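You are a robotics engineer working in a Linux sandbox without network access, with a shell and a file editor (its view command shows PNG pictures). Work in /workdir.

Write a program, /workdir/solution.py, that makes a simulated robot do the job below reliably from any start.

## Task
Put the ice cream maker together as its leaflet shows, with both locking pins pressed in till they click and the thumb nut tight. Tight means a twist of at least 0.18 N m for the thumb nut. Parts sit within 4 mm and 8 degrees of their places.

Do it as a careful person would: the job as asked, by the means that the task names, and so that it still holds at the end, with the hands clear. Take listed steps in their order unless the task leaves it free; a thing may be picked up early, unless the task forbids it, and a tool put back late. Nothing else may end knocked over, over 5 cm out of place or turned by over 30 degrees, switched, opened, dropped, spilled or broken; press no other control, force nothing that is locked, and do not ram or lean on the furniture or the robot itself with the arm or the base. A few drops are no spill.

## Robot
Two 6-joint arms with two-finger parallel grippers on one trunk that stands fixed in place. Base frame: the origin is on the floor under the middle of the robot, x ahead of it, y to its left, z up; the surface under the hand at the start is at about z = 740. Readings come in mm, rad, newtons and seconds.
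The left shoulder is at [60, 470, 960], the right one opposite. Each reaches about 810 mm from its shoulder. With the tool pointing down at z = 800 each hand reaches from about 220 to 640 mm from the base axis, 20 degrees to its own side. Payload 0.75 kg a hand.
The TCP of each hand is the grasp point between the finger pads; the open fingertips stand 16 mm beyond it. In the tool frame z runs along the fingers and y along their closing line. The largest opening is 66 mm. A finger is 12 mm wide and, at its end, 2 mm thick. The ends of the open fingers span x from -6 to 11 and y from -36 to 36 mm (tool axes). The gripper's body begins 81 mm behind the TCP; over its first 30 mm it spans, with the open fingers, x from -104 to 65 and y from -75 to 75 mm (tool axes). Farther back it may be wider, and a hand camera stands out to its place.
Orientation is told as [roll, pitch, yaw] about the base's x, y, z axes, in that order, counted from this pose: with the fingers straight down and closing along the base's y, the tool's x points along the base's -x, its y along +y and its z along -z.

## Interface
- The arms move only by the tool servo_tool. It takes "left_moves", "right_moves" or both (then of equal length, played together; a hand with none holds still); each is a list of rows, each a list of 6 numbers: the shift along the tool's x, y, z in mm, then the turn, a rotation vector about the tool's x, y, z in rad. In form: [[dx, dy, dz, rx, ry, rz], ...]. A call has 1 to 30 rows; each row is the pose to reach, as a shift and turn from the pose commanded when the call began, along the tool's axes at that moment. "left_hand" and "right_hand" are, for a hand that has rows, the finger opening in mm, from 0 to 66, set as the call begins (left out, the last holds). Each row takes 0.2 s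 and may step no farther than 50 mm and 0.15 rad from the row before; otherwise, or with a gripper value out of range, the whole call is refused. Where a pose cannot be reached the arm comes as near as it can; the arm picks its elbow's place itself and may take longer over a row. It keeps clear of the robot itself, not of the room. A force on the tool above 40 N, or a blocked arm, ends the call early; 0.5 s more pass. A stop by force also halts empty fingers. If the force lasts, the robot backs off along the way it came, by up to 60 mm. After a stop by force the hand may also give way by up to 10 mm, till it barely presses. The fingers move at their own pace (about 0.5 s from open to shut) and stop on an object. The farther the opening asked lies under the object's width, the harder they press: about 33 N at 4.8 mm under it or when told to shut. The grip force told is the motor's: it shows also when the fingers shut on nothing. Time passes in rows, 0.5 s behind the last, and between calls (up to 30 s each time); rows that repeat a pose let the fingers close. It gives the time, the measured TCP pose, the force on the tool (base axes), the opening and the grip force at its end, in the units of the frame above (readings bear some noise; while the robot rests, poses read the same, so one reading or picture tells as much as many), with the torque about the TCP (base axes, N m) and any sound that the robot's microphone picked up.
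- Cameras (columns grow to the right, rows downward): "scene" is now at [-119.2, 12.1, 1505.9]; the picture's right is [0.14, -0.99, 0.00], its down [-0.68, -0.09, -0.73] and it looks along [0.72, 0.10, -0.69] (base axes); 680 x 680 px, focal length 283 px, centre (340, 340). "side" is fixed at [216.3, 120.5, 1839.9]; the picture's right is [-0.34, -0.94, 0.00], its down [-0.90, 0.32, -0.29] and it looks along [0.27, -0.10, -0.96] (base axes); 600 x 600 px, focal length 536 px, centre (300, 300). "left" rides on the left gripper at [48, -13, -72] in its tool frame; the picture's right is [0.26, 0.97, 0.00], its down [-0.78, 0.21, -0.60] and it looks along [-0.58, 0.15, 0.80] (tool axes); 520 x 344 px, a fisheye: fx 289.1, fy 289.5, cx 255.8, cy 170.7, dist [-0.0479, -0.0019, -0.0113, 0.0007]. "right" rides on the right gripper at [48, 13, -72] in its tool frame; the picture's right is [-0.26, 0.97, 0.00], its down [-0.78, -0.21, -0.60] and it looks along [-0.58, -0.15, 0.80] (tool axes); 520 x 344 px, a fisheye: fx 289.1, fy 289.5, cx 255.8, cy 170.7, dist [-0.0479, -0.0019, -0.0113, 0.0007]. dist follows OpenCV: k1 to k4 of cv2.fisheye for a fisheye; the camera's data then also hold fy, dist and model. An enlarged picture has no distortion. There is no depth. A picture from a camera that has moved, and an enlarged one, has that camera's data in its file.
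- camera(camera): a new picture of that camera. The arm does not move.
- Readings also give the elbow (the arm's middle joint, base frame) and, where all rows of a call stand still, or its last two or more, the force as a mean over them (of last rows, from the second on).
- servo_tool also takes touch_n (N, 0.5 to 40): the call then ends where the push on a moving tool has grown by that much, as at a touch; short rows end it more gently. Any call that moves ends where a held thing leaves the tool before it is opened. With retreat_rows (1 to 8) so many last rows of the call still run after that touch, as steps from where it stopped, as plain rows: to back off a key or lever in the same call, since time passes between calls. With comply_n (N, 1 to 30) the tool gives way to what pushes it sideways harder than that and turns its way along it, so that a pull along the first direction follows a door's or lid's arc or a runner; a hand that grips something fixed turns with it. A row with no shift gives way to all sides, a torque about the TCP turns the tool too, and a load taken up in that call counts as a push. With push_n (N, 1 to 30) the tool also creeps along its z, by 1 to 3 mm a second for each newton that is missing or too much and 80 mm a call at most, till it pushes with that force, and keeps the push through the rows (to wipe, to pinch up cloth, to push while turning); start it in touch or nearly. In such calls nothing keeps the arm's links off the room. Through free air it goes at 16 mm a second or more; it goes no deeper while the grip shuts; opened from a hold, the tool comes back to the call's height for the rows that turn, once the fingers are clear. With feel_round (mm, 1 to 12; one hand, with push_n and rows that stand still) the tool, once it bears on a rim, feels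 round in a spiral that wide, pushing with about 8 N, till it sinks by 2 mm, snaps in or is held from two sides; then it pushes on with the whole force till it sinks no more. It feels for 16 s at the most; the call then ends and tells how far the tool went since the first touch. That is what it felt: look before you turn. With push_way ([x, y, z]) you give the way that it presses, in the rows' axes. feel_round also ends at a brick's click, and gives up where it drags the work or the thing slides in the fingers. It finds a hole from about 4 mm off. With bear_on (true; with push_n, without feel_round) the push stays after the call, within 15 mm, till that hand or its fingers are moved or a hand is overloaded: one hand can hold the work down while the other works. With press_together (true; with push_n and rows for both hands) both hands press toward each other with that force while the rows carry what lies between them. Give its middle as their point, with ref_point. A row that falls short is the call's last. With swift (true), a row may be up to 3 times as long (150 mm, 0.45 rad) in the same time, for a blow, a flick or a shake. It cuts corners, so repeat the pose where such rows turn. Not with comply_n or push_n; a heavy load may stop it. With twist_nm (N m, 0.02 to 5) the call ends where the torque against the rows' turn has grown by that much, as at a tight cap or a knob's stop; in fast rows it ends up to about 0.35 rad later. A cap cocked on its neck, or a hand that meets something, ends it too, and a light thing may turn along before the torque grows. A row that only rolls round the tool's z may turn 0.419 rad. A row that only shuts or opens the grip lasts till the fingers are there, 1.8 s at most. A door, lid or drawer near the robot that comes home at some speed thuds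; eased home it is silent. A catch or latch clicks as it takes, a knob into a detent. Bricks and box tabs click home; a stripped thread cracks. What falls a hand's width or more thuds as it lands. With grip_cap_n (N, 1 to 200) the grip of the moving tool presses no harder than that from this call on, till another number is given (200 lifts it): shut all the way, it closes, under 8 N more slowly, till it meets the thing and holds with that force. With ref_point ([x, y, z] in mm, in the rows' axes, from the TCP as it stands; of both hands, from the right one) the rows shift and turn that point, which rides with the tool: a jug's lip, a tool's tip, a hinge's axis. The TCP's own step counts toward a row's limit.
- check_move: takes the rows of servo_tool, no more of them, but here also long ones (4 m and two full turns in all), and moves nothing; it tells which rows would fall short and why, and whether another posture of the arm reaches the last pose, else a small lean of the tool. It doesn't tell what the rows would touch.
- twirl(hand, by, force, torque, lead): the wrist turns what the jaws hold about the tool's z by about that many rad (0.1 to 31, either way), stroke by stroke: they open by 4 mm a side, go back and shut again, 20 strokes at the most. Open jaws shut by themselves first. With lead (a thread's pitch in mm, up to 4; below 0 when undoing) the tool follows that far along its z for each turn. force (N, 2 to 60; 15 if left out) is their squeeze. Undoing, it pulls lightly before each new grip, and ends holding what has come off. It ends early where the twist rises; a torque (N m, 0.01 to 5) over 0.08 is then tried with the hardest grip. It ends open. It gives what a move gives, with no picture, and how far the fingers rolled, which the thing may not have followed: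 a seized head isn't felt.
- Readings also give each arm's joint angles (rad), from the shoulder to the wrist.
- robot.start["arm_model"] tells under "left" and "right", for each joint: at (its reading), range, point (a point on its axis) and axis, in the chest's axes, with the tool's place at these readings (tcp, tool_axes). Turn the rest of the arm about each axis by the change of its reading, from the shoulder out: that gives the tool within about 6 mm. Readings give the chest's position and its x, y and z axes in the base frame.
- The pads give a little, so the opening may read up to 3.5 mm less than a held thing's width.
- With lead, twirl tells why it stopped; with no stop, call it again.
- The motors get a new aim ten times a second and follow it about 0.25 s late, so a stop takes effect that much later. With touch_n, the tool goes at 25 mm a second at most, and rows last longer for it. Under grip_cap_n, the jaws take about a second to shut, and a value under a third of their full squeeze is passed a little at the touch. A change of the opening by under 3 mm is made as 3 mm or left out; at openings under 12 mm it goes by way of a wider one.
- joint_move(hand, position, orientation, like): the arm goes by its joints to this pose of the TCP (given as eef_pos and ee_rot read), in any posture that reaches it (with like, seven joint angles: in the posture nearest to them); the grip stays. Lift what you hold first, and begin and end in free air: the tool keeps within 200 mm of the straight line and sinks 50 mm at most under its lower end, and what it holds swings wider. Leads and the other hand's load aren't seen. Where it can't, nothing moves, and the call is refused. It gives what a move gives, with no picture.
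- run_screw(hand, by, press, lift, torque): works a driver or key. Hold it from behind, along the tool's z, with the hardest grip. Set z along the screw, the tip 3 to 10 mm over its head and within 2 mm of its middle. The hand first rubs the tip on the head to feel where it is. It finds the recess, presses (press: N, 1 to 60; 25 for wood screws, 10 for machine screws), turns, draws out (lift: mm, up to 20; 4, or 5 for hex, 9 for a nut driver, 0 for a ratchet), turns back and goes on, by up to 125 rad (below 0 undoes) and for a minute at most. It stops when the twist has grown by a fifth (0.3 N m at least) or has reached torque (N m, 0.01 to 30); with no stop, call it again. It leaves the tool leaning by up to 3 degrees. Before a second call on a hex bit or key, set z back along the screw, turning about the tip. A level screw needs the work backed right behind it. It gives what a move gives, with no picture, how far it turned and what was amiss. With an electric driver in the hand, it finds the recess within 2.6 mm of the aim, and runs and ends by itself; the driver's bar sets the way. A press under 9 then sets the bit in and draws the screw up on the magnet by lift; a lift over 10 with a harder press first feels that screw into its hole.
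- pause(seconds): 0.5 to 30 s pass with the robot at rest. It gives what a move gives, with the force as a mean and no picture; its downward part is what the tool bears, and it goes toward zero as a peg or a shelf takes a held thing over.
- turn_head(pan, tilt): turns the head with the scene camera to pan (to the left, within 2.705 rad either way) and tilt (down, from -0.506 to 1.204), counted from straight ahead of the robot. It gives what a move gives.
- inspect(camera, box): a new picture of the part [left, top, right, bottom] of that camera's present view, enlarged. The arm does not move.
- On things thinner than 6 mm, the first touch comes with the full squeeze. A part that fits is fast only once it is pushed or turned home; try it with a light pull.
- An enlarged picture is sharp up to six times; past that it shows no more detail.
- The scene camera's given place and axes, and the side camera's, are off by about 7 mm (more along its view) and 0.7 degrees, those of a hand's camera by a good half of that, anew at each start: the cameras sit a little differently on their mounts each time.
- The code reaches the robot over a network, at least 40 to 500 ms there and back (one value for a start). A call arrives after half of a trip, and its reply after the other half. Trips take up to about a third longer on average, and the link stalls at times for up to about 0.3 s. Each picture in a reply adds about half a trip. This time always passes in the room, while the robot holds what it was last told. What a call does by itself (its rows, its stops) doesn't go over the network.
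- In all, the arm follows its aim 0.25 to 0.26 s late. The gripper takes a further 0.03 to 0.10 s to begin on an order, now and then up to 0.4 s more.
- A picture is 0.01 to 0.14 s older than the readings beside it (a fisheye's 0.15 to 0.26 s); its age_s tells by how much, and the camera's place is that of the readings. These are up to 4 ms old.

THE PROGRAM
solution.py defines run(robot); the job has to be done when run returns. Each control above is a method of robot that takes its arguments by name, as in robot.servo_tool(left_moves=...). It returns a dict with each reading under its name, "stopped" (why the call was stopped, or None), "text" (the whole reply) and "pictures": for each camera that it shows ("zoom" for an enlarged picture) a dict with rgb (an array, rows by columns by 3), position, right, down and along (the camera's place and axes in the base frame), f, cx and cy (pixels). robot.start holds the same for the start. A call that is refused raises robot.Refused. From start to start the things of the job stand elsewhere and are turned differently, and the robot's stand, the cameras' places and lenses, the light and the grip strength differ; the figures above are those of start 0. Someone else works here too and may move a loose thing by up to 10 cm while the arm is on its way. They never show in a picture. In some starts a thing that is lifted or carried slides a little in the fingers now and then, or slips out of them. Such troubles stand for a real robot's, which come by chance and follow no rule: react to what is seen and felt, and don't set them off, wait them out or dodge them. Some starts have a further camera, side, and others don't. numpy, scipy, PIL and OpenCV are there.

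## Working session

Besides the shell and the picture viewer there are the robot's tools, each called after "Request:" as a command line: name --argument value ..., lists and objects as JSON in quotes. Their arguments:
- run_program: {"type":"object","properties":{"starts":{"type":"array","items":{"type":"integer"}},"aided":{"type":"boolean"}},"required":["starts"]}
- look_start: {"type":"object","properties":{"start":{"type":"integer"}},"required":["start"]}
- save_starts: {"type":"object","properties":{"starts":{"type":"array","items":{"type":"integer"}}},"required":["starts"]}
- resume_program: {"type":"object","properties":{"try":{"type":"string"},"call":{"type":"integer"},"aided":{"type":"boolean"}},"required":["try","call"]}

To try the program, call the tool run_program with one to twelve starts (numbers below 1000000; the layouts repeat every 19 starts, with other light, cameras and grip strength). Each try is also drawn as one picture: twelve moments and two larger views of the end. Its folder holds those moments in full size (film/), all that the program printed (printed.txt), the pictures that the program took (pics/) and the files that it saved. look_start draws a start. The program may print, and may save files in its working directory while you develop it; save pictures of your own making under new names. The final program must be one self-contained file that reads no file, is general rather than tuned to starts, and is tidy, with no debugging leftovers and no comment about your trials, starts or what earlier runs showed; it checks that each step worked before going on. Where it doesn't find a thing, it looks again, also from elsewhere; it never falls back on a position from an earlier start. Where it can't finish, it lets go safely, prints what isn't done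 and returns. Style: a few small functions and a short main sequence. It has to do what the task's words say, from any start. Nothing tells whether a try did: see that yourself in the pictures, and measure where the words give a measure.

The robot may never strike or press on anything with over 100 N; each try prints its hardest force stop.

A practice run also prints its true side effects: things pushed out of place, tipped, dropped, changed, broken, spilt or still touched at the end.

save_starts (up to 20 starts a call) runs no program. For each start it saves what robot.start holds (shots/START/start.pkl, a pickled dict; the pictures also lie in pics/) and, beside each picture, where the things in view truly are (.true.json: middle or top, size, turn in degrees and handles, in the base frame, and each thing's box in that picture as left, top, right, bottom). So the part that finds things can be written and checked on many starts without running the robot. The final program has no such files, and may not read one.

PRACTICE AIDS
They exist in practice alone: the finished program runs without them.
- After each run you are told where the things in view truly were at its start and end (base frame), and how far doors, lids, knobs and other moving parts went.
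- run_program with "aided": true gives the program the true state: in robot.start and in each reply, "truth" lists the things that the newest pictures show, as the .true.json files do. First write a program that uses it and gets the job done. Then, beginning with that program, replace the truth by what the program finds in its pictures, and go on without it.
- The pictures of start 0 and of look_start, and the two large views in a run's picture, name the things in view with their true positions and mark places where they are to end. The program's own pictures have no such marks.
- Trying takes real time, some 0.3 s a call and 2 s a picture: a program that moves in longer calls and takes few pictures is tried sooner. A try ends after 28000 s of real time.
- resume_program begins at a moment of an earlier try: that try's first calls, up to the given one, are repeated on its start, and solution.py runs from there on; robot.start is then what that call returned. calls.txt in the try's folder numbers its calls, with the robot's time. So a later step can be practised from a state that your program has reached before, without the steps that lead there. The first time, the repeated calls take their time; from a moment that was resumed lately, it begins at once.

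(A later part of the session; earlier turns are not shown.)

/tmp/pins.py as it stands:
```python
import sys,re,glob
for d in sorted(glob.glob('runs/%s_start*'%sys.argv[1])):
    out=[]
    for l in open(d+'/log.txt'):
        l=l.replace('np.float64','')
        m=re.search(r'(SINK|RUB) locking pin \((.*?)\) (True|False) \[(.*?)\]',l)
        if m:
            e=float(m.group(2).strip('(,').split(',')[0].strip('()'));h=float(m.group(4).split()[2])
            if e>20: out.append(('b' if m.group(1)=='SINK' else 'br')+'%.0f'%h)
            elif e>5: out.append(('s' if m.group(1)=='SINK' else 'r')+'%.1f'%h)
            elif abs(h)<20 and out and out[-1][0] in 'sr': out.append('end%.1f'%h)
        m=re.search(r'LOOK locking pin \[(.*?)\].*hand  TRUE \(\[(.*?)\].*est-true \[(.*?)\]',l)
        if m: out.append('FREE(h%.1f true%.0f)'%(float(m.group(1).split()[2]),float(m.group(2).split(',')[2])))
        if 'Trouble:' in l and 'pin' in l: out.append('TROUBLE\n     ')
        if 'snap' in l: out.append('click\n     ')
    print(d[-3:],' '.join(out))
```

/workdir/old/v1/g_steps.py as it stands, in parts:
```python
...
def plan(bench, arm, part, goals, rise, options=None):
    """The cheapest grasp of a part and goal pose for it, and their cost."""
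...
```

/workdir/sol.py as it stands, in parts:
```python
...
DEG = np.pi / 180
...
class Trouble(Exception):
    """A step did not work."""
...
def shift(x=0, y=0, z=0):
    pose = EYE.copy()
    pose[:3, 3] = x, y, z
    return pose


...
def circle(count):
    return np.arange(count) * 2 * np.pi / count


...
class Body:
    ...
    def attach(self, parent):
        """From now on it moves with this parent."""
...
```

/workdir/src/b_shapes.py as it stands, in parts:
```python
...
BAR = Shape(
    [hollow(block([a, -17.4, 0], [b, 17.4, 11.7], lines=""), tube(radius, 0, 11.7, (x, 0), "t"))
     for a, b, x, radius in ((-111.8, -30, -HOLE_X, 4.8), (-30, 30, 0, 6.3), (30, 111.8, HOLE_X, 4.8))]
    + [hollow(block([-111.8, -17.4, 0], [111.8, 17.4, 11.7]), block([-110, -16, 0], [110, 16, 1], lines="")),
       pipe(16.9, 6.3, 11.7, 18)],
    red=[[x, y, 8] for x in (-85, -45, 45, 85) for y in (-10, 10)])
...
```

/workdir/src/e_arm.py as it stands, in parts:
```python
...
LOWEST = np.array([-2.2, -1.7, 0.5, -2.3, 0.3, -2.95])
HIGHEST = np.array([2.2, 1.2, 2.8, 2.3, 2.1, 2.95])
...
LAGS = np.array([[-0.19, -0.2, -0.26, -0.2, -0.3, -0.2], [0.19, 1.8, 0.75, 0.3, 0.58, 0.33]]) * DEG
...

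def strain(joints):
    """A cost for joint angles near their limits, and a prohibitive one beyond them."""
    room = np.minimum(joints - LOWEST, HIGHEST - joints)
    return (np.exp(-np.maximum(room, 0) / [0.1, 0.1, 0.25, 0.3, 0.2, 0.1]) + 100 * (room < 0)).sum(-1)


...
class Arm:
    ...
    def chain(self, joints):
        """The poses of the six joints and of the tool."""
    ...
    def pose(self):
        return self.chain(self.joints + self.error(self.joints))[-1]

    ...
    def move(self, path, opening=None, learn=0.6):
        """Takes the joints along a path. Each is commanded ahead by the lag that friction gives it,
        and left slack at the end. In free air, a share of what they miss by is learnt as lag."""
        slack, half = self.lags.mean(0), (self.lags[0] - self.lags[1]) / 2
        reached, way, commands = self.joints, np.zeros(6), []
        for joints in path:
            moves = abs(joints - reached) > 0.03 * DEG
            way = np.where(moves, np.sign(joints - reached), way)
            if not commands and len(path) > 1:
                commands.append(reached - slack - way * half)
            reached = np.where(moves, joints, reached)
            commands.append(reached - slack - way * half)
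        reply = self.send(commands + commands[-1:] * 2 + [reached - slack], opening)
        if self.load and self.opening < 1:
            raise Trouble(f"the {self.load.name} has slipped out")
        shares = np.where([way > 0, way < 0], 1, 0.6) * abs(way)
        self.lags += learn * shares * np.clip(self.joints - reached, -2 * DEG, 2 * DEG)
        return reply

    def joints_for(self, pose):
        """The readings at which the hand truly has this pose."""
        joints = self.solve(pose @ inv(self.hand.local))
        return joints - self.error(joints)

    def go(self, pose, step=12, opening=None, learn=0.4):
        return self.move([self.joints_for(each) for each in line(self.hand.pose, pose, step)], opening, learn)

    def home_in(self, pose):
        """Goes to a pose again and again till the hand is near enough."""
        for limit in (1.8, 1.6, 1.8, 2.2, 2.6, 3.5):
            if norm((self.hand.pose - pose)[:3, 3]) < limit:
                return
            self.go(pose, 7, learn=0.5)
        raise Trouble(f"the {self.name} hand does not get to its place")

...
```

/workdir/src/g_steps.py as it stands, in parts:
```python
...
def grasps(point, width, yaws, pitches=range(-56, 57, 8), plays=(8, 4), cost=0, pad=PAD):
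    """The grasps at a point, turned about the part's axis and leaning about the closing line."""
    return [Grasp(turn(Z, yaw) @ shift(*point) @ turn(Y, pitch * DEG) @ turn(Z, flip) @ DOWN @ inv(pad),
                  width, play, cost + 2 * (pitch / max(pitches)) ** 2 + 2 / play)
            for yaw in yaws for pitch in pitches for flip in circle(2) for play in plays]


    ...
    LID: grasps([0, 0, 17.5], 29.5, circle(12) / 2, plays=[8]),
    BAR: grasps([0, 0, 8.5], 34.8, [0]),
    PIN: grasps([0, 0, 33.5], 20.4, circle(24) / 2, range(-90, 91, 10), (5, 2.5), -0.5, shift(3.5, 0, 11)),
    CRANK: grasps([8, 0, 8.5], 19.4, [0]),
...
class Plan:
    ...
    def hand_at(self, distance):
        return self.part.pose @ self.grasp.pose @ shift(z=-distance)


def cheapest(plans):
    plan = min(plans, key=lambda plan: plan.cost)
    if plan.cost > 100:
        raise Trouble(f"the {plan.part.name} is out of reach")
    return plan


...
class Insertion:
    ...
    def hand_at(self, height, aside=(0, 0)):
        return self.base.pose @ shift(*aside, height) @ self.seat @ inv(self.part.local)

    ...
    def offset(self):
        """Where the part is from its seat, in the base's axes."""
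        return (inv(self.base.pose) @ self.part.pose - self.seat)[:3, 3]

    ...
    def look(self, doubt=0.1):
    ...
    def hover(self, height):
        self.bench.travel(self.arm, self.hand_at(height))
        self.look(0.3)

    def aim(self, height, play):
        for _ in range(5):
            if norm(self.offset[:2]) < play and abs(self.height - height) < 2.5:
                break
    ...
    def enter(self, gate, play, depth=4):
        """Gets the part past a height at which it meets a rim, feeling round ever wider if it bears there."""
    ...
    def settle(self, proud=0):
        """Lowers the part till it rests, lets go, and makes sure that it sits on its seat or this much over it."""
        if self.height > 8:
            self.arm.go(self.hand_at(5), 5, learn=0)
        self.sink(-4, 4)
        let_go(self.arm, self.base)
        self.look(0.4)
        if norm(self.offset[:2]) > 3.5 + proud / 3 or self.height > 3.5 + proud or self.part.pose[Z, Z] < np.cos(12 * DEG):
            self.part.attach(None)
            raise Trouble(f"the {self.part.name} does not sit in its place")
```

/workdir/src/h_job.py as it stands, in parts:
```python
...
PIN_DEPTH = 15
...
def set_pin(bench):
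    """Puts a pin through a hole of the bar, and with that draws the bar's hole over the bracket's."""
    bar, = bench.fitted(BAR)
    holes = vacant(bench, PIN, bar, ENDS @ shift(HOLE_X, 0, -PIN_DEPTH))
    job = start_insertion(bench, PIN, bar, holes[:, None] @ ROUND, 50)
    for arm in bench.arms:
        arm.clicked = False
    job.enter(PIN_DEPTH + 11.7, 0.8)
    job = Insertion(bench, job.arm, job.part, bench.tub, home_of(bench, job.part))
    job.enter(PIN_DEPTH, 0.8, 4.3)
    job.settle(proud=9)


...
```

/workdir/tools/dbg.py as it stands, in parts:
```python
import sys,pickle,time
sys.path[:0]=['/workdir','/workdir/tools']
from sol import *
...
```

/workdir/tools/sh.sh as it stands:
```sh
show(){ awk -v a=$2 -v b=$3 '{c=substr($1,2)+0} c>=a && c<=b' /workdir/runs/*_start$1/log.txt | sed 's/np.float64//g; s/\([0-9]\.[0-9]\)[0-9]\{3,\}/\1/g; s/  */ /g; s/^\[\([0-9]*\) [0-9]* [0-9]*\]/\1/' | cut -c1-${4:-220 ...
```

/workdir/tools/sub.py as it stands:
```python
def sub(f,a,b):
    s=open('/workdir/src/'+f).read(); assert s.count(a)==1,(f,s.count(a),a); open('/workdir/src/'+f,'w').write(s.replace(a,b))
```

```bash
cd /workdir; . tools/sh.sh; for s in 153 154 155 157 158 159 160 161 162 164 165 166; do echo "$s: $(grep -h 'Trouble:' runs/035_start$s/log.txt | sed 's/^\[\([0-9]*\) [0-9]* [0-9]*\] Trouble: the/\1/' | cut -c1-48 | head -12 | tr '\n' '|')"; done; show 157 28 41 200; show 155 25 36 200
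```

```text
153: 395 left hand does not get to its place|
154: 605 thumb nut does not sit in its place|613 thumb nut is not where it was|628 right arm stopped: stopped in row 2 (right h|641 right arm stopped: stopped in row 2 (right h|653 left arm stopped: stopped in row 4 (left han|664 left arm stopped: stopped in row 27 (left ha|674 left arm stopped: stopped in row 30 (left ha|685 left arm stopped: stopped in row 3 (left han|
155: 34 tub is not where it was|505 locking pin does not go in|630 locking pin does not go in|751 locking pin does not go in|1065 left arm stopped: stopped in row 3 (left ha|
157: 39 left arm stopped: stopped in row 28 (left han|488 locking pin does not go in|703 locking pin does not go in|726 locking pin is not where it was|
158: 172 ice pack does not sit in its place|287 ice pack does not sit in its place|727 left arm stopped: stopped in row 5 (left han|774 thumb nut is not between the fingers|814 left arm stopped: stopped in row 11 (left ha|830 crank is not where it was|844 crank is not where it was|856 crank is not where it was|
159: 303 left hand does not get to its place|314 cross bar is not where it was|337 left hand does not get to its place|355 left hand does not get to its place|373 left hand does not get to its place|391 left hand does not get to its place|409 left hand does not get to its place|427 left hand does not get to its place|
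160: 323 left arm stopped: stopped in row 6 (left han|344 cross bar is not where it was|398 cross bar is out of reach|404 cross bar is out of reach|409 cross bar is out of reach|414 cross bar is out of reach|419 cross bar is out of reach|424 cross bar is out of reach|
161: 291 left hand does not get to its place|307 left arm stopped: stopped in row 3 (left han|310 left arm stopped: stopped in row 3 (left han|313 left arm stopped: stopped in row 3 (left han|316 left arm stopped: stopped in row 3 (left han|323 cross bar is not where it was|
162: 41 right arm stopped: stopped in row 25 (right h|204 ice pack is not where it was|306 right arm stopped: stopped in row 8 (right h|
164: 688 left arm stopped: stopped in row 1 (left han|739 left arm stopped: stopped in row 3 (left han|792 left arm stopped: stopped in row 4 (left han|844 left arm stopped: stopped in row 3 (left han|893 left arm stopped: stopped in row 3 (left han|936 left arm stopped: stopped in row 3 (left han|975 left arm stopped: stopped in row 3 (left han|1014 left arm stopped: stopped in row 3 (left ha|
165: 553 left arm stopped: stopped in row 11 (left ha|658 left arm stopped: stopped in row 4 (left han|
166: 465 locking pin is not where it should be|592 locking pin does not go in|802 thumb nut is not where it was|829 left arm stopped: stopped in row 10 (left ha|962 left arm stopped: stopped in row 9 (left han|
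28 move right 11 [ 469. -237. 1030.] err [-0.6 1.3 -3.1] w 66.00
29 pic 14 right f339 tub 0.88 [-0.4 0.6 1.1 0.1 0.1 -0.1]
29 pic 14 right f339 tray 0.82 [ 0.2 0.1 0.2 0. -0.1 -0. ]
30 move right 15 [ 297. -558. 1084.] err [-3.4 1.5 4.1] w 66.00
31 pic 15 scene f1129 tray 0.81 [ 0.1 -0.1 -0.1 0. 0. -0. ]
31 detect can 5 3.23 [ 513. -147. 804.] tilt 0 7.9s
31 pic 11 right f339 can 0.67 [-1.9 0.5 -0.5 0.1 0.1 0. ]
31 pic 12 right f339 can 0.83 [ 1.1 -0.5 -0.2 0.1 0.1 0. ]
31 pic 13 right f339 can 0.97 [ 0.4 -0.4 0.6 -0. -0. 0.1]
31 pic 14 right f339 can 0.85 [ 0.2 -0.2 -0.2 0. 0.1 -0. ]
31 pic 15 scene f1129 can 0.69 [ 0.7 0.4 0.2 -0.1 0.1 -0. ]
31 detect lid 5 3.22 [ 372. -134. 758.] tilt 0 6.4s
31 pic 11 right f339 lid 0.85 [ 0.2 0.8 -2.1 0. -0. -0. ]
31 pic 12 right f339 lid 0.85 [-0.2 -0.2 0.2 -0. 0. 0. ]
31 pic 13 right f339 lid 0.76 [-0.2 -0. 0.9 0. 0. -0. ]
31 pic 14 right f339 lid 0.77 [-0.1 -0. -0.1 0. -0. 0. ]
31 pic 15 scene f1129 lid 0.76 [ 0.2 -0.6 1.4 -0. 0.1 0. ]
31 detect crank 5 3.77 [ 398. -265. 777.] tilt 0 4.5s
31 pic 11 right f339 crank 0.89 [-0.3 -0.2 1. -0. -0. -0. ]
31 pic 12 right f339 crank 0.86 [ 0.5 0.1 -1.9 -0. -0. -0.2]
31 pic 13 right f339 crank 0.82 [ 0. 0.1 0.1 -0. -0. 0. ]
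31 pic 14 right f339 crank 0.91 [ 0.1 0. -0.2 -0.1 -0. 0. ]
31 pic 15 scene f1129 crank 0.84 [ 0. 0.1 -0.3 -0. -0. -0. ]
31 detect dasher 5 2.80 [ 505. -267. 832.] tilt 0 8.1s
31 pic 11 right f339 dasher 0.87 [ 0.1 0.3 -0.7 0.1 -0.1 0.6]
31 pic 12 right f339 dasher 0.68 [-0.1 -0.1 0. -0. -0.1 -0.1]
31 pic 13 right f339 dasher 0.74 [-0.1 -0.2 0.5 0.1 -0.1 -0.1]
31 pic 14 right f339 dasher 0.75 [-0. -0. -0.1 0. 0. 0. ]
31 pic 15 scene f1129 dasher 0.85 [ 0.1 -0.1 -0.1 0. 0. -0.1]
31 CHECKPOINT 0_31 call 31
31 plan left tub [511. 80. 740.] cost 0.48 w 47.50 65.50 pitch 8 q [-0.5 0.7 1.1 -0.1 1.3 1.1] [-1. 0.3 1.7 -0.1 1. 0.7] 0.1s
31 plan right tub [511. 80. 740.] cost 1.42 w 47.50 65.50 pitch 24 q [ 0.7 1. 0.6 0.3 1.3 -0.9] [ 0.9 0.2 1.9 0.4 0.7 -1. ] 0.1s
32 move left 17 [511. 184. 941.] err [-1.6 -1.6 -1.2] w 66.00
33 pic 16 left f484 tub 0.77 [ 0.2 0.2 -0. 0.1 -0.1 0.1]
33 SIGHT tub tilt 0 TRUE ([509.0, 84.0, 818.0], -91.0, 0) est-true [ 1.8 -3.5 -0.4]
34 move left 3 [510. 184. 912.] err [-2.3 2.4 -2.2] w 66.00
35 pic 17 left f484 tub 0.70 [ 0.1 -0.2 -0. 0. -0. 0.1]
35 SIGHT tub tilt 0 TRUE ([509.0, 84.0, 818.0], -91.0, 0) est-true [ 1.6 -3.5 -0.4]
36 move left 3 [510. 180. 889.] err [-1.6 0.8 -3.7] w 66.00
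37 move left 1 [512. 180. 892.] err [-0.3 0.9 -1. ] w 66.00
38 grip left 0 48.00 31.00 [5.3, -2.1, 1.3]
39 TEXT servo_tool ["left joints allow a turn about the tool's z of: [2.269, -3.665]", 'stopped in row 28 (left hand): the held thing left the tool; the commanded pose is now the measured one']
39 Trouble: the left arm stopped: stopped in row 28 (left hand): the held thing left the tool; the commanded pose is now the measured one
39 CHECKPOINT trouble_39 call 39
40 move left 1 [327. 108. 890.] err [ 0.2 -0.1 0.2] w 12.50
41 move left 5 [328. 115. 946.] err [ 1. -0.1 7. ] w 12.50
25 pic 12 right f339 tub 0.97 [-5.5 3.4 -0.1 0.2 0.5 -0.5]
25 pic 12 right f339 tray 0.96 [ 0.3 -0.2 0.3 0.1 -0.1 0.1]
26 move right 7 [ 512. -277. 1036.] err [-1. -0.6 0.5] w 66.00
27 pic 13 right f339 tray 0.98 [ 1.3 -0.6 -0.8 0.1 -0.2 -0.1]
28 move right 11 [ 466. -263. 1034.] err [ 1.7 1. -2.5] w 66.00
29 pic 14 right f339 tub 0.94 [-1.3 0.7 -0.3 0. 0. -0.1]
29 pic 14 right f339 tray 0.98 [ 0.2 0.4 -0.5 0.1 -0.1 -0. ]
30 move right 15 [ 299. -561. 1082.] err [-1.5 -0.8 2.9] w 66.00
31 pic 15 scene f1088 tray 0.89 [-0. 0. 0.1 -0.1 0. -0. ]
31 detect can 5 3.44 [ 475. -208. 804.] tilt 0 7.1s
31 pic 11 right f339 can 0.79 [-0.7 1.1 -2. 0.2 0.1 0. ]
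31 pic 12 right f339 can 0.79 [ 0.4 -0.5 1.1 0.1 0.1 -0. ]
31 pic 13 right f339 can 0.98 [ 0.3 -0.4 0.8 0. 0.1 0. ]
31 pic 14 right f339 can 0.85 [ 0. -0. -0. 0.1 0. 0. ]
31 pic 15 scene f1088 can 0.73 [ 0.4 -0.2 0.4 -0. 0. -0. ]
31 detect lid 5 3.59 [ 378. -173. 758.] tilt 0 4.2s
31 pic 11 right f339 lid 0.89 [ 0. -1.1 -3.2 -0. -0. 0. ]
31 pic 12 right f339 lid 0.90 [ 0.1 0.7 1.2 0. -0. 0. ]
31 pic 13 right f339 lid 0.83 [ 0.1 0.2 0.3 0. -0. 0. ]
31 pic 14 right f339 lid 0.91 [-0. -0. -0.2 -0. -0. 0. ]
31 pic 15 scene f1088 lid 0.71 [-0.4 0.4 1.5 0. 0. 0. ]
31 detect crank 5 3.83 [ 393. -322. 775.] tilt 0 6.5s
31 pic 11 right f339 crank 0.79 [ 0.1 0.1 0.3 -0. -0. 0.1]
31 pic 12 right f339 crank 0.84 [-0. -0.1 -0.3 0. -0. 0.1]
31 pic 13 right f339 crank 0.87 [-0. -0. -0.1 0.1 -0. 0. ]
31 pic 14 right f339 crank 0.87 [ 0. 0. 0.1 0. -0. -0. ]
31 pic 15 scene f1088 crank 0.95 [-0.1 0.1 -0.2 -0. -0. -0. ]
31 detect dasher 5 2.23 [ 639. -267. 824.] tilt 0 7.0s
31 pic 11 right f339 dasher 0.79 [-0.3 0.5 1.6 0. 0. -0.4]
31 pic 13 right f339 dasher 0.81 [-0.2 0.4 -0.2 -0.1 -0.1 0.1]
31 pic 14 right f339 dasher 0.75 [ 0.2 -0.2 -0.5 -0. -0. 0.1]
31 pic 15 scene f1088 dasher 0.82 [-0.2 0. -0. -0. -0. -0. ]
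31 CHECKPOINT 0_31 call 31
31 plan left tub [495. 28. 739.] cost 0.78 w 47.50 65.50 pitch 16 q [-1. 0.8 1. 0.3 1.3 -1.3] [-1.4 0.6 1.3 0.3 1.3 -1.7] 0.1s
31 plan right tub [495. 28. 739.] cost 0.65 w 47.50 65.50 pitch 16 q [ 1. 0.8 1. -0.2 1.2 0.9] [ 1.4 0.4 1.6 -0.3 1.1 1.3] 0.1s
33 move right 28 [380. 9. 936.] err [-2.8 2.3 -5. ] w 66.00
34 pic 16 right f478 tub 0.14 [-0. -0. -0. 0. -0. 0.]
34 Trouble: the tub is not where it was
34 CHECKPOINT trouble_34 call 34
```

```bash
cd /workdir; . tools/sh.sh; show 166 795 820 170 | grep -v "  pic\| move"; echo ...; show 166 833 865 170 | grep -v " pic \| move"; echo; show 166 955 964 200; grep -h "TEXT.*stopped" runs/035_start1{58,62,65,60}/log.txt | sed 's/"left joints allow[^,]*,[^,]*,//; s/"right joints allow[^,]*,[^,]*,//' | cut -c1-220
```

```text
795 SINK crank (-4, 4) False [-0.4 0.1 3.6 0.1 0.1 0.2]
799 pic 163 right f484 tub 0.70 [-0.5 -1.6 0.8 0. -0.1 0.2]
799 pic 163 right f484 dasher 0.50 [-0. 0. 0. 0. -0. -0.]
799 pic 163 right f484 crank 0.50 [-0. 0. 0. -0. 0. 0.]
799 pic 164 scene f1892 tub 0.84 [ 0.3 0.6 0. 0. -0. -0.2]
799 pic 164 scene f1892 crank 0.79 [ 1.1 -3.8 -1.2 0.5 1.4 -4.8]
799 LOOK crank [-0.3 -1.5 2.7 0.5 1.5 -0.4] base [ 1. 0.2 17.1 0.2 -0.4 -2.1] hand TRUE ([419.0, -20.0, 933.0], -70.0, 7) est-true [ 5.6 -1.7 4.1]
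799 SEATED crank [-0.3 -1.5 2.7 0.5 1.5 -0.4]
799 CHECKPOINT 13_799 call 799
799 plan left thumb nut [296. 118. 743.] cost 1.65 w 26.40 40.40 pitch 24 q [-1. 0.5 1.9 0.1 0.6 1.4] [-0.9 0.6 1.2 -0.1 1. 0.4] 1.6s
802 pic 165 left f836 thumb nut 0.49 [ 0. -0. -0. 0. -0. -0.]
802 Trouble: the thumb nut is not where it was
802 CHECKPOINT trouble_802 call 802
806 pic 166 scene f1135 tub 0.88 [-0. -0.1 0. -0. -0. -0.1]
807 pic 167 scene f1185 tray 0.86 [-0.5 0.1 0. 0. 0. 0. ]
808 pic 168 scene f1192 tray 0.86 [-0. 0.1 0. -0. 0. -0.1]
808 CHECKPOINT 13_808 call 808
808 plan left tub [418. 7. 740.] cost 0.38 w 47.50 65.50 pitch 8 q [-0.8 0.5 1.5 -0.1 1.1 0.5] [-1. 0.3 1.8 -0. 0.9 0.2] 0.1s
808 plan right tub [418. 7. 740.] cost 0.58 w 47.50 65.50 pitch 16 q [ 0.7 0.7 1.1 0.3 1.2 -1.3] [ 0.8 0.4 1.7 0.3 1. -1.2] 0.1s
810 pic 169 left f488 tub 0.70 [0.8 0.1 0.7 0.1 0. 0. ]
810 SIGHT tub tilt 0 TRUE ([408.0, 9.0, 818.0], -72.0, 0) est-true [ 9.7 -1.3 -0.3]
812 pic 170 left f484 tub 0.64 [-0.1 0.3 0.8 0. 0. -0.1]
812 SIGHT tub tilt 0 TRUE ([408.0, 9.0, 818.0], -72.0, 0) est-true [ 9.5 -1.4 -0.3]
815 grip left 0 48.00 33.50 [-0.1, 1.1, -1.0]
820 pic 171 left f485 tub 0.63 [-0.6 -8.4 0.6 0.2 0.1 5.8]
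820 pic 172 scene f1892 tub 0.80 [-0.7 0.3 0.1 -0. 0. 0. ]
...
838 CHECKPOINT 13_838 call 838
838 plan left tub [330. 11. 740.] cost 0.35 w 47.50 65.50 pitch 0 q [-1. 0.4 1.6 -0. 1.1 0.1] [-1.1 0.5 1.5 -0. 1.2 -0.1] 0.1s
838 plan right tub [330. 11. 740.] cost 0.50 w 47.50 65.50 pitch 16 q [ 0.8 0.5 1.4 0.3 1.2 -1.4] [ 0.7 0.3 1.7 0.3 1. -1.5] 0.2s
840 SIGHT tub tilt 0 TRUE ([320.0, 12.0, 818.0], -62.0, 0) est-true [ 9.5 -1.1 0.2]
842 SIGHT tub tilt 0 TRUE ([320.0, 12.0, 818.0], -62.0, 0) est-true [ 9.4 -1.4 0.3]
845 grip left 0 48.00 33.00 [4.8, -7.2, 5.2]
850 plan left thumb nut [295. 117. 744.] cost 4.54 w 26.40 40.40 pitch 48 q [-0.9 0.5 1.9 -0.5 0.6 2. ] [-0.9 0.4 1.6 -1. 0.7 1.5] 7.2s
852 SIGHT thumb nut tilt 29 TRUE ([280.0, 118.0, 751.0], 148.0, 26) est-true [11.1 -2.2 1.4]
854 SIGHT thumb nut tilt 28 TRUE ([280.0, 118.0, 751.0], 148.0, 26) est-true [11. -2. 1.8]
857 grip left 0 25.30 32.70 [-1.2, 0.1, 0.7]
861 LOOK thumb nut [ 3.4 0. 58.7 -1.2 -1.7 -0.5] base [ 1.2 0.7 17.7 0.1 -0.4 -1.6] hand [-10.1 -1.1 -17.7 -10.1 46. -20.7] TRUE ([304.0, -36.0, 984.0], -171.0, 2) est-tr
864 LOOK thumb nut [-1.5 -0.1 16.6 0.7 0.8 0.5] base [ 1. 0.7 17.5 0.1 -0.4 -1.7] hand [-11.7 -0. -18.1 -9.5 46.4 -20.9] TRUE ([305.0, -32.0, 943.0], -170.0, 1) est-true 

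955 move left 1 [299. -4. 935.] err [-1.5 0.8 -5. ] w 35.10
956 move left 1 [301. -4. 938.] err [ 0.8 0.9 -2.1] w 35.10
957 move left 1 [301. -5. 943.] err [ 0.2 -0.2 2.2] w 35.10
958 move left 1 [301. -5. 938.] err [ 0.4 0.1 -2.5] w 35.10
959 grip left 0 25.30 33.00 [-4.0, 8.3, 0.1]
962 TEXT servo_tool ["left joints allow a turn about the tool's z of: [0.698, -5.411]", 'stops so far: 1, the hardest at 40 N', 'stopped in row 9 (left hand): the held thing left the tool; the command
962 Trouble: the left arm stopped: stopped in row 9 (left hand): the held thing left the tool; the commanded pose is now the measured one
962 CHECKPOINT trouble_962 call 962
963 move left 1 [318. -1. 931.] err [ 0.6 -0.9 2.9] w 10.00
964 move left 5 [317. -3. 998.] err [ 0. -0.8 16.1] w 10.00
[727 1452 5612] TEXT servo_tool [ 'stopped in row 5 (left hand): the held thing left the tool; the commanded pose is now the measured one']
[814 1632 6366] TEXT servo_tool [ 'stopped in row 11 (left hand): the held thing left the tool; the commanded pose is now the measured one']
[41 155 556] TEXT servo_tool [ 'stopped in row 25 (right hand): the held thing left the tool; the commanded pose is now the measured one']
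[306 710 2492] TEXT servo_tool [ 'stopped in row 8 (right hand): the held thing left the tool; the commanded pose is now the measured one']
[553 1222 4724] TEXT servo_tool [ 'stopped in row 11 (left hand): the held thing left the tool; the commanded pose is now the measured one']
[658 1428 5801] TEXT servo_tool [ 'stopped in row 4 (left hand): the held thing left the tool; the commanded pose is now the measured one']
[323 732 2844] TEXT servo_tool [ 'stops so far: 1, the hardest at 40 N', 'stopped in row 6 (left hand): the force on the tool passed its limit at 40 N (the readings are from after the stop); the commanded pose is now the
```

```bash
cd /workdir; . tools/sh.sh; show 160 283 345 190 | grep -v "  pic\| pic "; show 162 298 308 170 | grep -v " pic "
```

```text
283 move left 3 [333. 205. 774.] err [-0.2 0.9 -1.4] w 51.20
284 move left 1 [333. 205. 774.] err [-0.3 0.7 -1.4] w 51.20
285 grip left 0 34.90 33.00 [3.6, -3.4, -0.1]
286 move left 4 [331. 206. 809.] err [-1.4 1.4 -4.8] w 34.70
288 move left 33 [318. -8. 961.] err [-0.5 2.5 -3.3] w 34.40
290 LOOK cross bar [ 0.2 0.1 56.8 0.9 -19.7 -2.6] base [-2.5 1.5 17.6 0.5 0.4 3.3] hand [ -1.6 -0.5 -17.3 1.8 -11.7 -0.1] TRUE ([322.0, -4.0, 952.0], 84.0, 19) est-true [-3.6 -2.1 0.9]
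291 move left 11 [313. -5. 935.] err [ -1.4 -0.1 -12.8] w 34.60
293 LOOK cross bar [-7. -4.8 30.5 -0.8 1.7 0.7] base [-1.7 2.2 17. 0.8 -0.3 2.8] hand [ -1.6 -0.5 -17.4 2. -11.6 -0.1] TRUE ([317.0, 2.0, 927.0], 87.0, 2) est-true [-3. -2.3 -0.6]
294 move left 3 [316. -6. 939.] err [-0.2 1.2 -8.3] w 34.40
295 move left 2 [315. -6. 945.] err [-0.8 1.9 -1.5] w 34.60
296 move left 2 [315. -6. 945.] err [-0.8 1.8 -1.6] w 34.60
297 move left 1 [315. -5. 946.] err [-1.4 2.9 -1. ] w 34.40
298 move left 2 [314. -4. 945.] err [-1.8 3.5 -1.4] w 34.60
298 AIM cross bar ((44.6), 2) [-8.1 -5.2 41.8 -0.5 1. -0.2]
299 move left 1 [315. -5. 945.] err [-1.7 4.4 3.7] w 34.40
300 move left 1 [316. -6. 945.] err [-1.5 4.1 6.5] w 34.40
300 SINK cross bar ((36.6),) False [-6.5 -3.5 41.6 -0.1 0.5 0. ]
301 move left 2 [317. -6. 945.] err [-1. 3.5 7.1] w 34.40
302 move left 1 [316. -5. 945.] err [-2.1 4. 6.5] w 34.40
303 move left 2 [316. -6. 945.] err [-1.3 4.3 7.1] w 34.40
304 move left 2 [317. -6. 945.] err [-2.6 3.2 7. ] w 34.40
305 move left 1 [316. -6. 945.] err [-1.2 4. 6.7] w 34.40
306 move left 2 [316. -6. 946.] err [-2.1 3.6 7.3] w 34.40
307 move left 1 [317. -6. 946.] err [-1.8 2.5 6.7] w 34.40
308 move left 1 [317. -5. 945.] err [-0.5 4.5 7. ] w 34.40
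308 RUB cross bar ((36.6), 1.2) False [-6.9 -2.6 41.8 0. 0.5 0.1]
309 move left 2 [314. -4. 946.] err [-1.8 3.2 -2.6] w 34.60
311 LOOK cross bar [-9.6 -5.1 41.7 -0.4 0.2 0. ] base [-1.4 1.5 17. 0.3 0. 2.5] hand [ -1.6 -0.4 -17.1 2. -12. -0. ] TRUE ([317.0, 3.0, 938.0], 86.0, 2) est-true [-2.4 -1.6 -0.4]
312 move left 2 [313. -0. 945.] err [-1.9 5. -0.5] w 34.60
313 move left 2 [312. 0. 944.] err [-3.5 5.7 -0.9] w 34.60
314 move left 3 [313. -1. 944.] err [-1.9 4.5 -1.3] w 34.60
315 move left 2 [313. -0. 944.] err [-2.5 5.3 -1.6] w 34.60
316 move left 2 [312. 1. 942.] err [-3. 6. -2.8] w 34.60
316 AIM cross bar ((44.6), 2) [-14.1 -8.7 39.3 -0.9 1.8 -0. ]
317 move left 2 [313. 1. 939.] err [-3.5 8.4 1.4] w 34.60
317 SINK cross bar ((36.6),) True [-14.5 -8.3 35.9 -1.1 2.1 0.3]
318 move left 3 [314. 2. 938.] err [-2.9 9.8 3.1] w 34.40
319 move left 3 [314. 1. 937.] err [-2.9 9.6 2.7] w 34.40
320 move left 3 [313. 2. 937.] err [-3.3 10.4 2.6] w 34.40
321 move left 3 [313. 3. 937.] err [-3.5 11.1 2. ] w 34.60
322 move left 3 [313. 3. 936.] err [-3.6 11.8 1.3] w 34.40
322 AIM cross bar ((33.0), 0.8) [-17.4 -8.3 33.1 -1.4 2.7 0.3]
323 TEXT servo_tool ["left joints allow a turn about the tool's z of: [2.443, -3.491]", 'stops so far: 1, the hardest at 40 N', 'stopped in row 6 (left hand): the force on the tool passed it
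323 Trouble: the left arm stopped: stopped in row 6 (left hand): the force on the tool passed its limit at 40 N (the readings are from after the stop); the commanded pose is now the measured
323 TROUBLE in sink the left arm stopped: stopped in row 6 (left hand): the force on the tool passed its limit at 40 N (the readings are from after the stop); the commanded pose is now the m
323 CHECKPOINT trouble_323 call 323
324 grip left 0 34.40 32.40 [8.4, -19.1, 9.5]
325 move left 3 [303. 18. 940.] err [ -7.8 9.7 -24.4] w 34.40
325 plan left cross bar [301. 26. 925.] cost 206.75 w 34.40 44.40 pitch 12 q [-1.1 1. 0.4 0.1 2.1 0.6] [-0.7 0.6 1.8 -0.2 0.9 -0.6] 0.0s
325 PUT ASIDE cross bar
326 move left 22 [295. 33. 930.] err [ -53. -159.6 123.5] w 34.40
328 move left 35 [294. 35. 922.] err [ -52.5 -157. 140.7] w 34.40
330 move left 34 [ 221. 60. 1072.] err [-127.8 -132.8 154. ] w 34.40
330 SINK cross bar (-4, 4) False [-116.1 -119.8 311.2 10.6 26.1 -151.8]
331 TEXT servo_tool ['left hand out of reach, approached as far as the arm can: row 15 (row 15: joint 6 at its end (1 is at the shoulder); short by 11.0 mm and 0.105 rad)', "left joints allo
331 move left 1 [ 234. 113. 1173.] err [ 13.6 53.7 100.8] w 44.50
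334 move left 5 [ 236. 125. 1209.] err [12.1 11.6 -6.9] w 44.50
336 move left 23 [ 307. 235. 1138.] err [ 10. -331. 58.4] w 44.50
341 CHECKPOINT 7_341 call 341
341 plan left cross bar [342. 188. 746.] cost 1.59 w 34.80 50.80 pitch 8 q [-0.7 0.6 1.8 -0.1 0.9 2.5] [-1. 0.7 1.1 -0.1 1.3 0.6] 0.1s
343 move left 31 [349. 187. 813.] err [ 1.7 -0.6 -1.6] w 50.50
344 Trouble: the cross bar is not where it was
344 CHECKPOINT trouble_344 call 344
345 move left 1 [349. 189. 813.] err [-1.1 2.8 0.1] w 60.50
299 move right 28 [ 368. -200. 823.] err [-0.4 -3. -0.8] w 45.00
300 SIGHT lid tilt 0 TRUE ([363.0, -190.0, 757.0], -86.0, 0) est-true [ 4.4 -3.6 0.9]
301 move right 3 [ 369. -195. 798.] err [1.2 1.7 1.3] w 45.00
302 SIGHT lid tilt 0 TRUE ([363.0, -190.0, 757.0], -86.0, 0) est-true [ 4.3 -3.4 0.8]
303 move right 4 [ 369. -195. 776.] err [1.1 1.3 1.1] w 45.00
304 move right 1 [ 368. -196. 775.] err [-0.3 0.2 0.7] w 45.00
305 grip right 0 29.10 32.90 [-2.2, -0.6, -0.5]
306 TEXT servo_tool ["right joints allow a turn about the tool's z of: [0.873, -5.061]", 'stopped in row 8 (right hand): the held thing left the tool; the commanded pose 
306 Trouble: the right arm stopped: stopped in row 8 (right hand): the held thing left the tool; the commanded pose is now the measured one
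306 CHECKPOINT trouble_306 call 306
308 grip right 0 0.00 23.80 [-0.3, 0.0, -0.7]
```

```bash
cd /workdir; . tools/sh.sh; show 158 150 173 190 | grep -v "pic .* tub\|pic .*tray"; echo; show 158 270 288 190 | grep -v "pic .* tub\|pic .*tray"
```

```text
150 grip left 0 45.20 33.30 [14.0, -1.6, 2.7]
151 move left 5 [641. 315. 913.] err [-0.5 2.2 -4.7] w 45.20
152 move left 19 [ 350. -31. 1013.] err [-1.1 0.7 1.9] w 45.20
154 pic 48 left f465 ice pack 0.98 [ 0.5 -1. 0.8 0.3 -0.2 -0.1]
154 pic 49 scene f1880 ice pack 1.00 [-0.1 -1.3 0.3 -0. 0. 0. ]
154 LOOK ice pack [ 1.2 -0. 137. 0.2 0.3 -0.1] base [ 312.1 6.7 739.7 0.2 0. -178.6] hand [ -47.4 0.3 -111.6 18.9 19. 88.5] TRUE ([352.0, -35.0, 955.0], 46.0, 0) est-true [ 1.4 3.9 -1.7]
155 move left 8 [351. -32. 952.] err [ 1.2 -1.8 0.1] w 45.20
157 pic 50 left f465 ice pack 0.93 [-0.1 0.6 -0.1 0.6 0.1 -0.1]
157 pic 51 scene f1880 ice pack 0.98 [-0.3 0. -0.1 -0.1 0.1 -0. ]
157 LOOK ice pack [-0.2 -1.4 78.4 0.3 0.3 -0.3] base [ 311.8 6.8 739.7 0.2 0. -178.8] hand [ -48.5 -0.1 -111.4 19.2 19.6 88.5] TRUE ([352.0, -37.0, 894.0], 46.0, 0) est-true [1.2 3.9 0.6]
158 move left 1 [349. -31. 948.] err [-0.1 -0.6 -1.6] w 45.20
158 AIM ice pack (75, 1.2) [-0.5 -0.1 73.2 0.1 -0. 0. ]
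159 move left 1 [349. -31. 945.] err [-0.3 -0. 0.1] w 45.20
160 move left 1 [350. -31. 943.] err [ 0.1 -0.6 0.4] w 45.20
161 move left 1 [349. -31. 942.] err [-0.5 -0.8 2.8] w 45.20
162 move left 1 [349. -31. 939.] err [-0.5 -0.7 2.2] w 45.20
163 move left 1 [350. -31. 933.] err [ 0.2 -0.6 0.1] w 45.20
163 SINK ice pack (63,) True [-0.5 -1. 58.2 -0.2 0.1 0.2]
164 move left 11 [350. -31. 883.] err [ 0.3 -0.6 2.6] w 45.20
165 move left 1 [350. -31. 880.] err [ 0.1 -0.8 0.7] w 45.20
166 move left 1 [349. -31. 879.] err [-0.8 -0.4 2.6] w 45.20
167 move left 1 [350. -32. 876.] err [ 0.3 -1.6 2.7] w 45.20
168 move left 1 [351. -33. 876.] err [ 1.2 -2.4 5.5] w 45.20
168 SINK ice pack (-4, 4) False [-1.4 -3.7 0.7 -0.6 0.2 -0.2]
169 move left 1 [351. -33. 876.] err [0.1 0.3 0. ] w 55.20
170 move left 5 [335. -17. 921.] err [-0.8 0.9 0. ] w 55.20
172 pic 52 left f598 ice pack 0.92 [ 0.4 1. -0.4 -0.2 -0.5 1.3]
172 LOOK ice pack [-1.5 -3.6 0.3 -1. -0. 0.8] base [ 312. 6.9 739.7 0.2 0.1 -179. ] hand TRUE ([351.0, -38.0, 816.0], 46.0, 0) est-true [1.8 3.1 0.5]
172 Trouble: the ice pack does not sit in its place
172 TROUBLE in settle the ice pack does not sit in its place
172 CHECKPOINT trouble_172 call 172

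271 pic 73 left f467 ice pack 0.96 [-0.2 0.2 0.1 0.1 0.2 0.1]
271 pic 74 scene f1880 ice pack 0.90 [-0.3 -0.2 -0. -0. -0. 0.1]
271 LOOK ice pack [ 1.9 3. 69. 0.8 -0.1 0.4] base [ 311.8 6.7 739.7 0.2 0.1 -178.7] hand [ -33.6 -0.9 -116.3 12.3 13.3 89.3] TRUE ([351.0, -33.0, 885.0], -133.0, 1) est-true [0.7 3.5 0.2]
272 move left 1 [351. -32. 941.] err [ 0.2 0.3 -8.5] w 45.20
273 move left 2 [351. -31. 944.] err [-0.5 1. -5.3] w 45.20
274 move left 1 [351. -32. 942.] err [-0.5 0.7 -7.3] w 45.20
275 move left 1 [350. -30. 945.] err [-1.3 2. -4.5] w 45.20
276 move left 1 [351. -31. 948.] err [-0.4 1.4 -1.4] w 45.20
276 AIM ice pack (75, 1.2) [ 0.6 2.1 73.5 0.4 0. -0.1]
277 move left 1 [350. -31. 945.] err [-1.3 1.6 -0.4] w 45.20
278 move left 1 [350. -31. 943.] err [-0.8 1.2 1. ] w 45.20
279 move left 1 [351. -32. 942.] err [-0.3 0.4 3.3] w 45.20
280 move left 1 [350. -31. 940.] err [-0.8 1. 3.9] w 45.20
281 move left 1 [350. -32. 937.] err [-1.1 0.7 4. ] w 45.20
281 SINK ice pack (63,) True [-0.3 1.4 62.5 0. 0.1 -0.1]
282 move left 12 [351. -31. 884.] err [-0.3 1.3 4.4] w 45.20
283 move left 1 [350. -32. 885.] err [-1.2 0.6 4.4] w 45.20
283 SINK ice pack (-4, 4) False [-0.4 1.6 10.6 0.1 0. 0.1]
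284 move left 1 [351. -31. 885.] err [0.8 0.2 0. ] w 55.20
285 move left 5 [340. -22. 922.] err [ 0.2 0.7 -11.1] w 55.20
287 pic 75 left f611 ice pack 0.79 [ 0.9 -2. -7.1 0.1 0.2 4.4]
287 pic 76 scene f1864 ice pack 0.92 [ 0.1 -0.1 -0. 0.1 0.2 -4.1]
287 LOOK ice pack [-0.1 -0.3 4.1 0.3 0.5 0.4] base [ 311.8 6.8 739.7 0.2 0.1 -178.8] hand TRUE ([352.0, -35.0, 816.0], -134.0, 0) est-true [0.8 2.8 4.3]
287 Trouble: the ice pack does not sit in its place
287 TROUBLE in settle the ice pack does not sit in its place
287 CHECKPOINT trouble_287 call 287
```

```bash
cd /workdir; cp -r src old/src_036pre; cat > /tmp/ed.py <<'E'
import sys;sys.path.insert(0,'/workdir/tools')
from sub import sub
# --- arm guards
sub('e_arm.py','''def strain(joints):
    """A cost for joint angles near their limits, and a prohibitive one beyond them."""
    room = np.minimum(joints - LOWEST, HIGHEST - joints)
''','''def leeway(joints):
    return np.minimum(joints - LOWEST, HIGHEST - joints)


def strain(joints):
    """A cost for joint angles near their limits, and a prohibitive one beyond them."""
    room = leeway(joints)
''')
sub('e_arm.py','''        shares = np.where([way > 0, way < 0], 1, 0.6) * abs(way)
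        self.lags += learn * shares * np.clip(self.joints - reached, -2 * DEG, 2 * DEG)
''','''        if norm((self.chain(self.joints) - self.chain(reached))[-1, :3, 3]) > 26:
            raise Trouble(f"the {self.name} arm is held back")
        shares = np.where([way > 0, way < 0], 1, 0.6) * abs(way)
        lags = self.lags + learn * shares * np.clip(self.joints - reached, -2 * DEG, 2 * DEG)
        self.lags = LAGS + np.clip(lags - LAGS, -2.5 * DEG, 2.5 * DEG)
''')
sub('e_arm.py','''        """Goes to a pose again and again till the hand is near enough."""
        for limit in (1.8, 1.6, 1.8, 2.2, 2.6, 3.5):
            if norm((self.hand.pose - pose)[:3, 3]) < limit:
                return
            self.go(pose, 7, learn=0.5)
''','''        """Goes to a pose again and again till the hand is near enough, unless it stays far off."""
        for near, far in zip((1.8, 1.6, 1.8, 2.2, 2.6, 3.5), (np.inf, 14, 7, 7, 7, 0)):
            miss = norm((self.hand.pose - pose)[:3, 3])
            if miss < near:
                return
            if miss > far:
                break
            self.go(pose, 7, learn=0.5)
''')
# --- steps
sub('g_steps.py','''    BAR: grasps([0, 0, 8.5], 34.8, [0]),''','''    BAR: grasps([0, 0, 8.5], 34.8, [0])
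    + grasps([0, 0, 15], 33.8, circle(12)[2:5], range(-24, 25, 8), cost=4, pad=shift(4, 0, 13.5)),''')
sub('g_steps.py','if plan.cost > 100:','if plan.cost > 40:')
sub('g_steps.py','''        self.look(0.3)

''','''        self.look(0.3)
        if min(leeway(self.arm.joints_for(self.hand_at(each))).min() for each in (0, height)) < -0.06:
            raise Trouble(f"the {self.part.name} has turned too far in the fingers")

''')
sub('g_steps.py','''        self.look(0.4)
        if norm(self.offset[:2]) > 3.5 + proud / 3 or self.height > 3.5 + proud or self.part.pose[Z, Z] < np.cos(12 * DEG):
            self.part.attach(None)
            raise Trouble(f"the {self.part.name} does not sit in its place")
''','''        for _ in range(2):
            self.look(0.4)
            if norm(self.offset[:2]) < 4.5 + proud / 4 and self.height < 3.5 + proud and self.part.pose[Z, Z] > np.cos(12 * DEG):
                return
        self.part.attach(None)
        raise Trouble(f"the {self.part.name} does not sit in its place")
''')
sub('h_job.py','job.enter(PIN_DEPTH, 0.8, 4.3)\n    job.settle(proud=9)','job.enter(PIN_DEPTH, 0.8, 2.2)\n    job.settle(proud=10.2)')
E
python3 /tmp/ed.py; python3 /tmp/pins.py 035 2>&1 | cut -c1-200 | head -70
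```

```text
153 b22 s12.9 r9.9 end7.4 FREE(h7.1 true901) FREE(h7.2 true901) click
      b21 s9.9 end7.2 FREE(h8.4 true902) FREE(h8.9 true902) click
     
154 b21 s11.3 r9.1 end8.7 FREE(h7.8 true900) FREE(h7.2 true900) click
      b21 s14.4 r14.7 s14.7 r14.5 s17.8 r14.7 s19.8 r12.4 s9.6 end6.7 FREE(h5.3 true900) FREE(h4.6 true900) click
     
155 b22 s10.8 r8.9 end7.9 FREE(h10.8 true905) FREE(h11.3 true905) click
      b22 s11.8 r12.1 s13.6 r11.2 s11.8 r11.4 s12.6 r15.6 s12.2 r12.6 TROUBLE
      b21 s11.2 r12.2 s13.6 r13.5 s11.7 r12.4 s12.6 r13.7 s14.6 r11.4 TROUBLE
      b22 s12.1 r12.3 s13.2 r12.1 s13.4 r12.9 s12.7 r13.5 s15.3 r11.4 TROUBLE
      b21 s14.3 r11.4 s13.7 r11.4 s11.7 r10.5 end10.3 FREE(h12.4 true905) FREE(h12.4 true905) click
     
157 b27 br27 b27 br27 b22 s14.6 r14.5 s14.6 r14.6 s14.9 r14.7 s14.8 r12.7 s14.6 r14.8 TROUBLE
      b19 s10.6 end7.3 FREE(h6.0 true899) FREE(h5.2 true899) click
      b22 s11.0 r11.3 s11.2 r11.2 s14.7 r14.9 s12.0 r11.4 s12.4 r13.6 TROUBLE
      TROUBLE
      b23 br20 s10.4 end8.2 FREE(h9.8 true904) FREE(h9.8 true904) click
     
158 b21 s10.0 end9.1 FREE(h9.5 true904) FREE(h10.4 true904) click
      b17 s10.7 end10.2 FREE(h10.9 true904) FREE(h10.9 true904) click
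     
159 
160 
161 b19 s10.5 end10.0 FREE(h11.2 true905) FREE(h12.0 true905) click
      b21 s9.9 end6.1 FREE(h6.1 true900) FREE(h6.4 true900) click
     
162 b22 s10.0 end7.4 FREE(h7.8 true901) FREE(h7.5 true901) click
      b20 s10.2 end9.4 FREE(h10.3 true904) FREE(h9.8 true904) click
     
164 b21 s11.0 r10.7 end10.0 FREE(h9.4 true903) FREE(h9.5 true903) click
      b19 s15.1 r15.6 s11.7 r8.4 end7.5 FREE(h6.3 true900) FREE(h6.4 true900) click
     
165 b22 s10.3 end9.9 FREE(h12.1 true905) FREE(h11.4 true905) click
      b20 s9.3 end8.2 FREE(h8.1 true903) FREE(h7.4 true903) click
     
166 b22 s12.3 r10.6 end8.7 FREE(h8.1 true901) FREE(h7.8 true901) click
      b27 br19 s15.3 r15.0 s14.8 r15.2 s14.5 r11.6 TROUBLE
      b27 br22 s14.9 r15.1 s14.9 r14.9 s14.8 r15.1 s15.7 r11.7 s16.6 r17.1 TROUBLE
      b26 br26 b26 br26 b26 br22 s14.2 r14.4 s18.4 r14.1 s14.0 r14.3 s26.4 r9.5 end5.6 FREE(h5.7 true900) FREE(h6.3 true900) click
     
```

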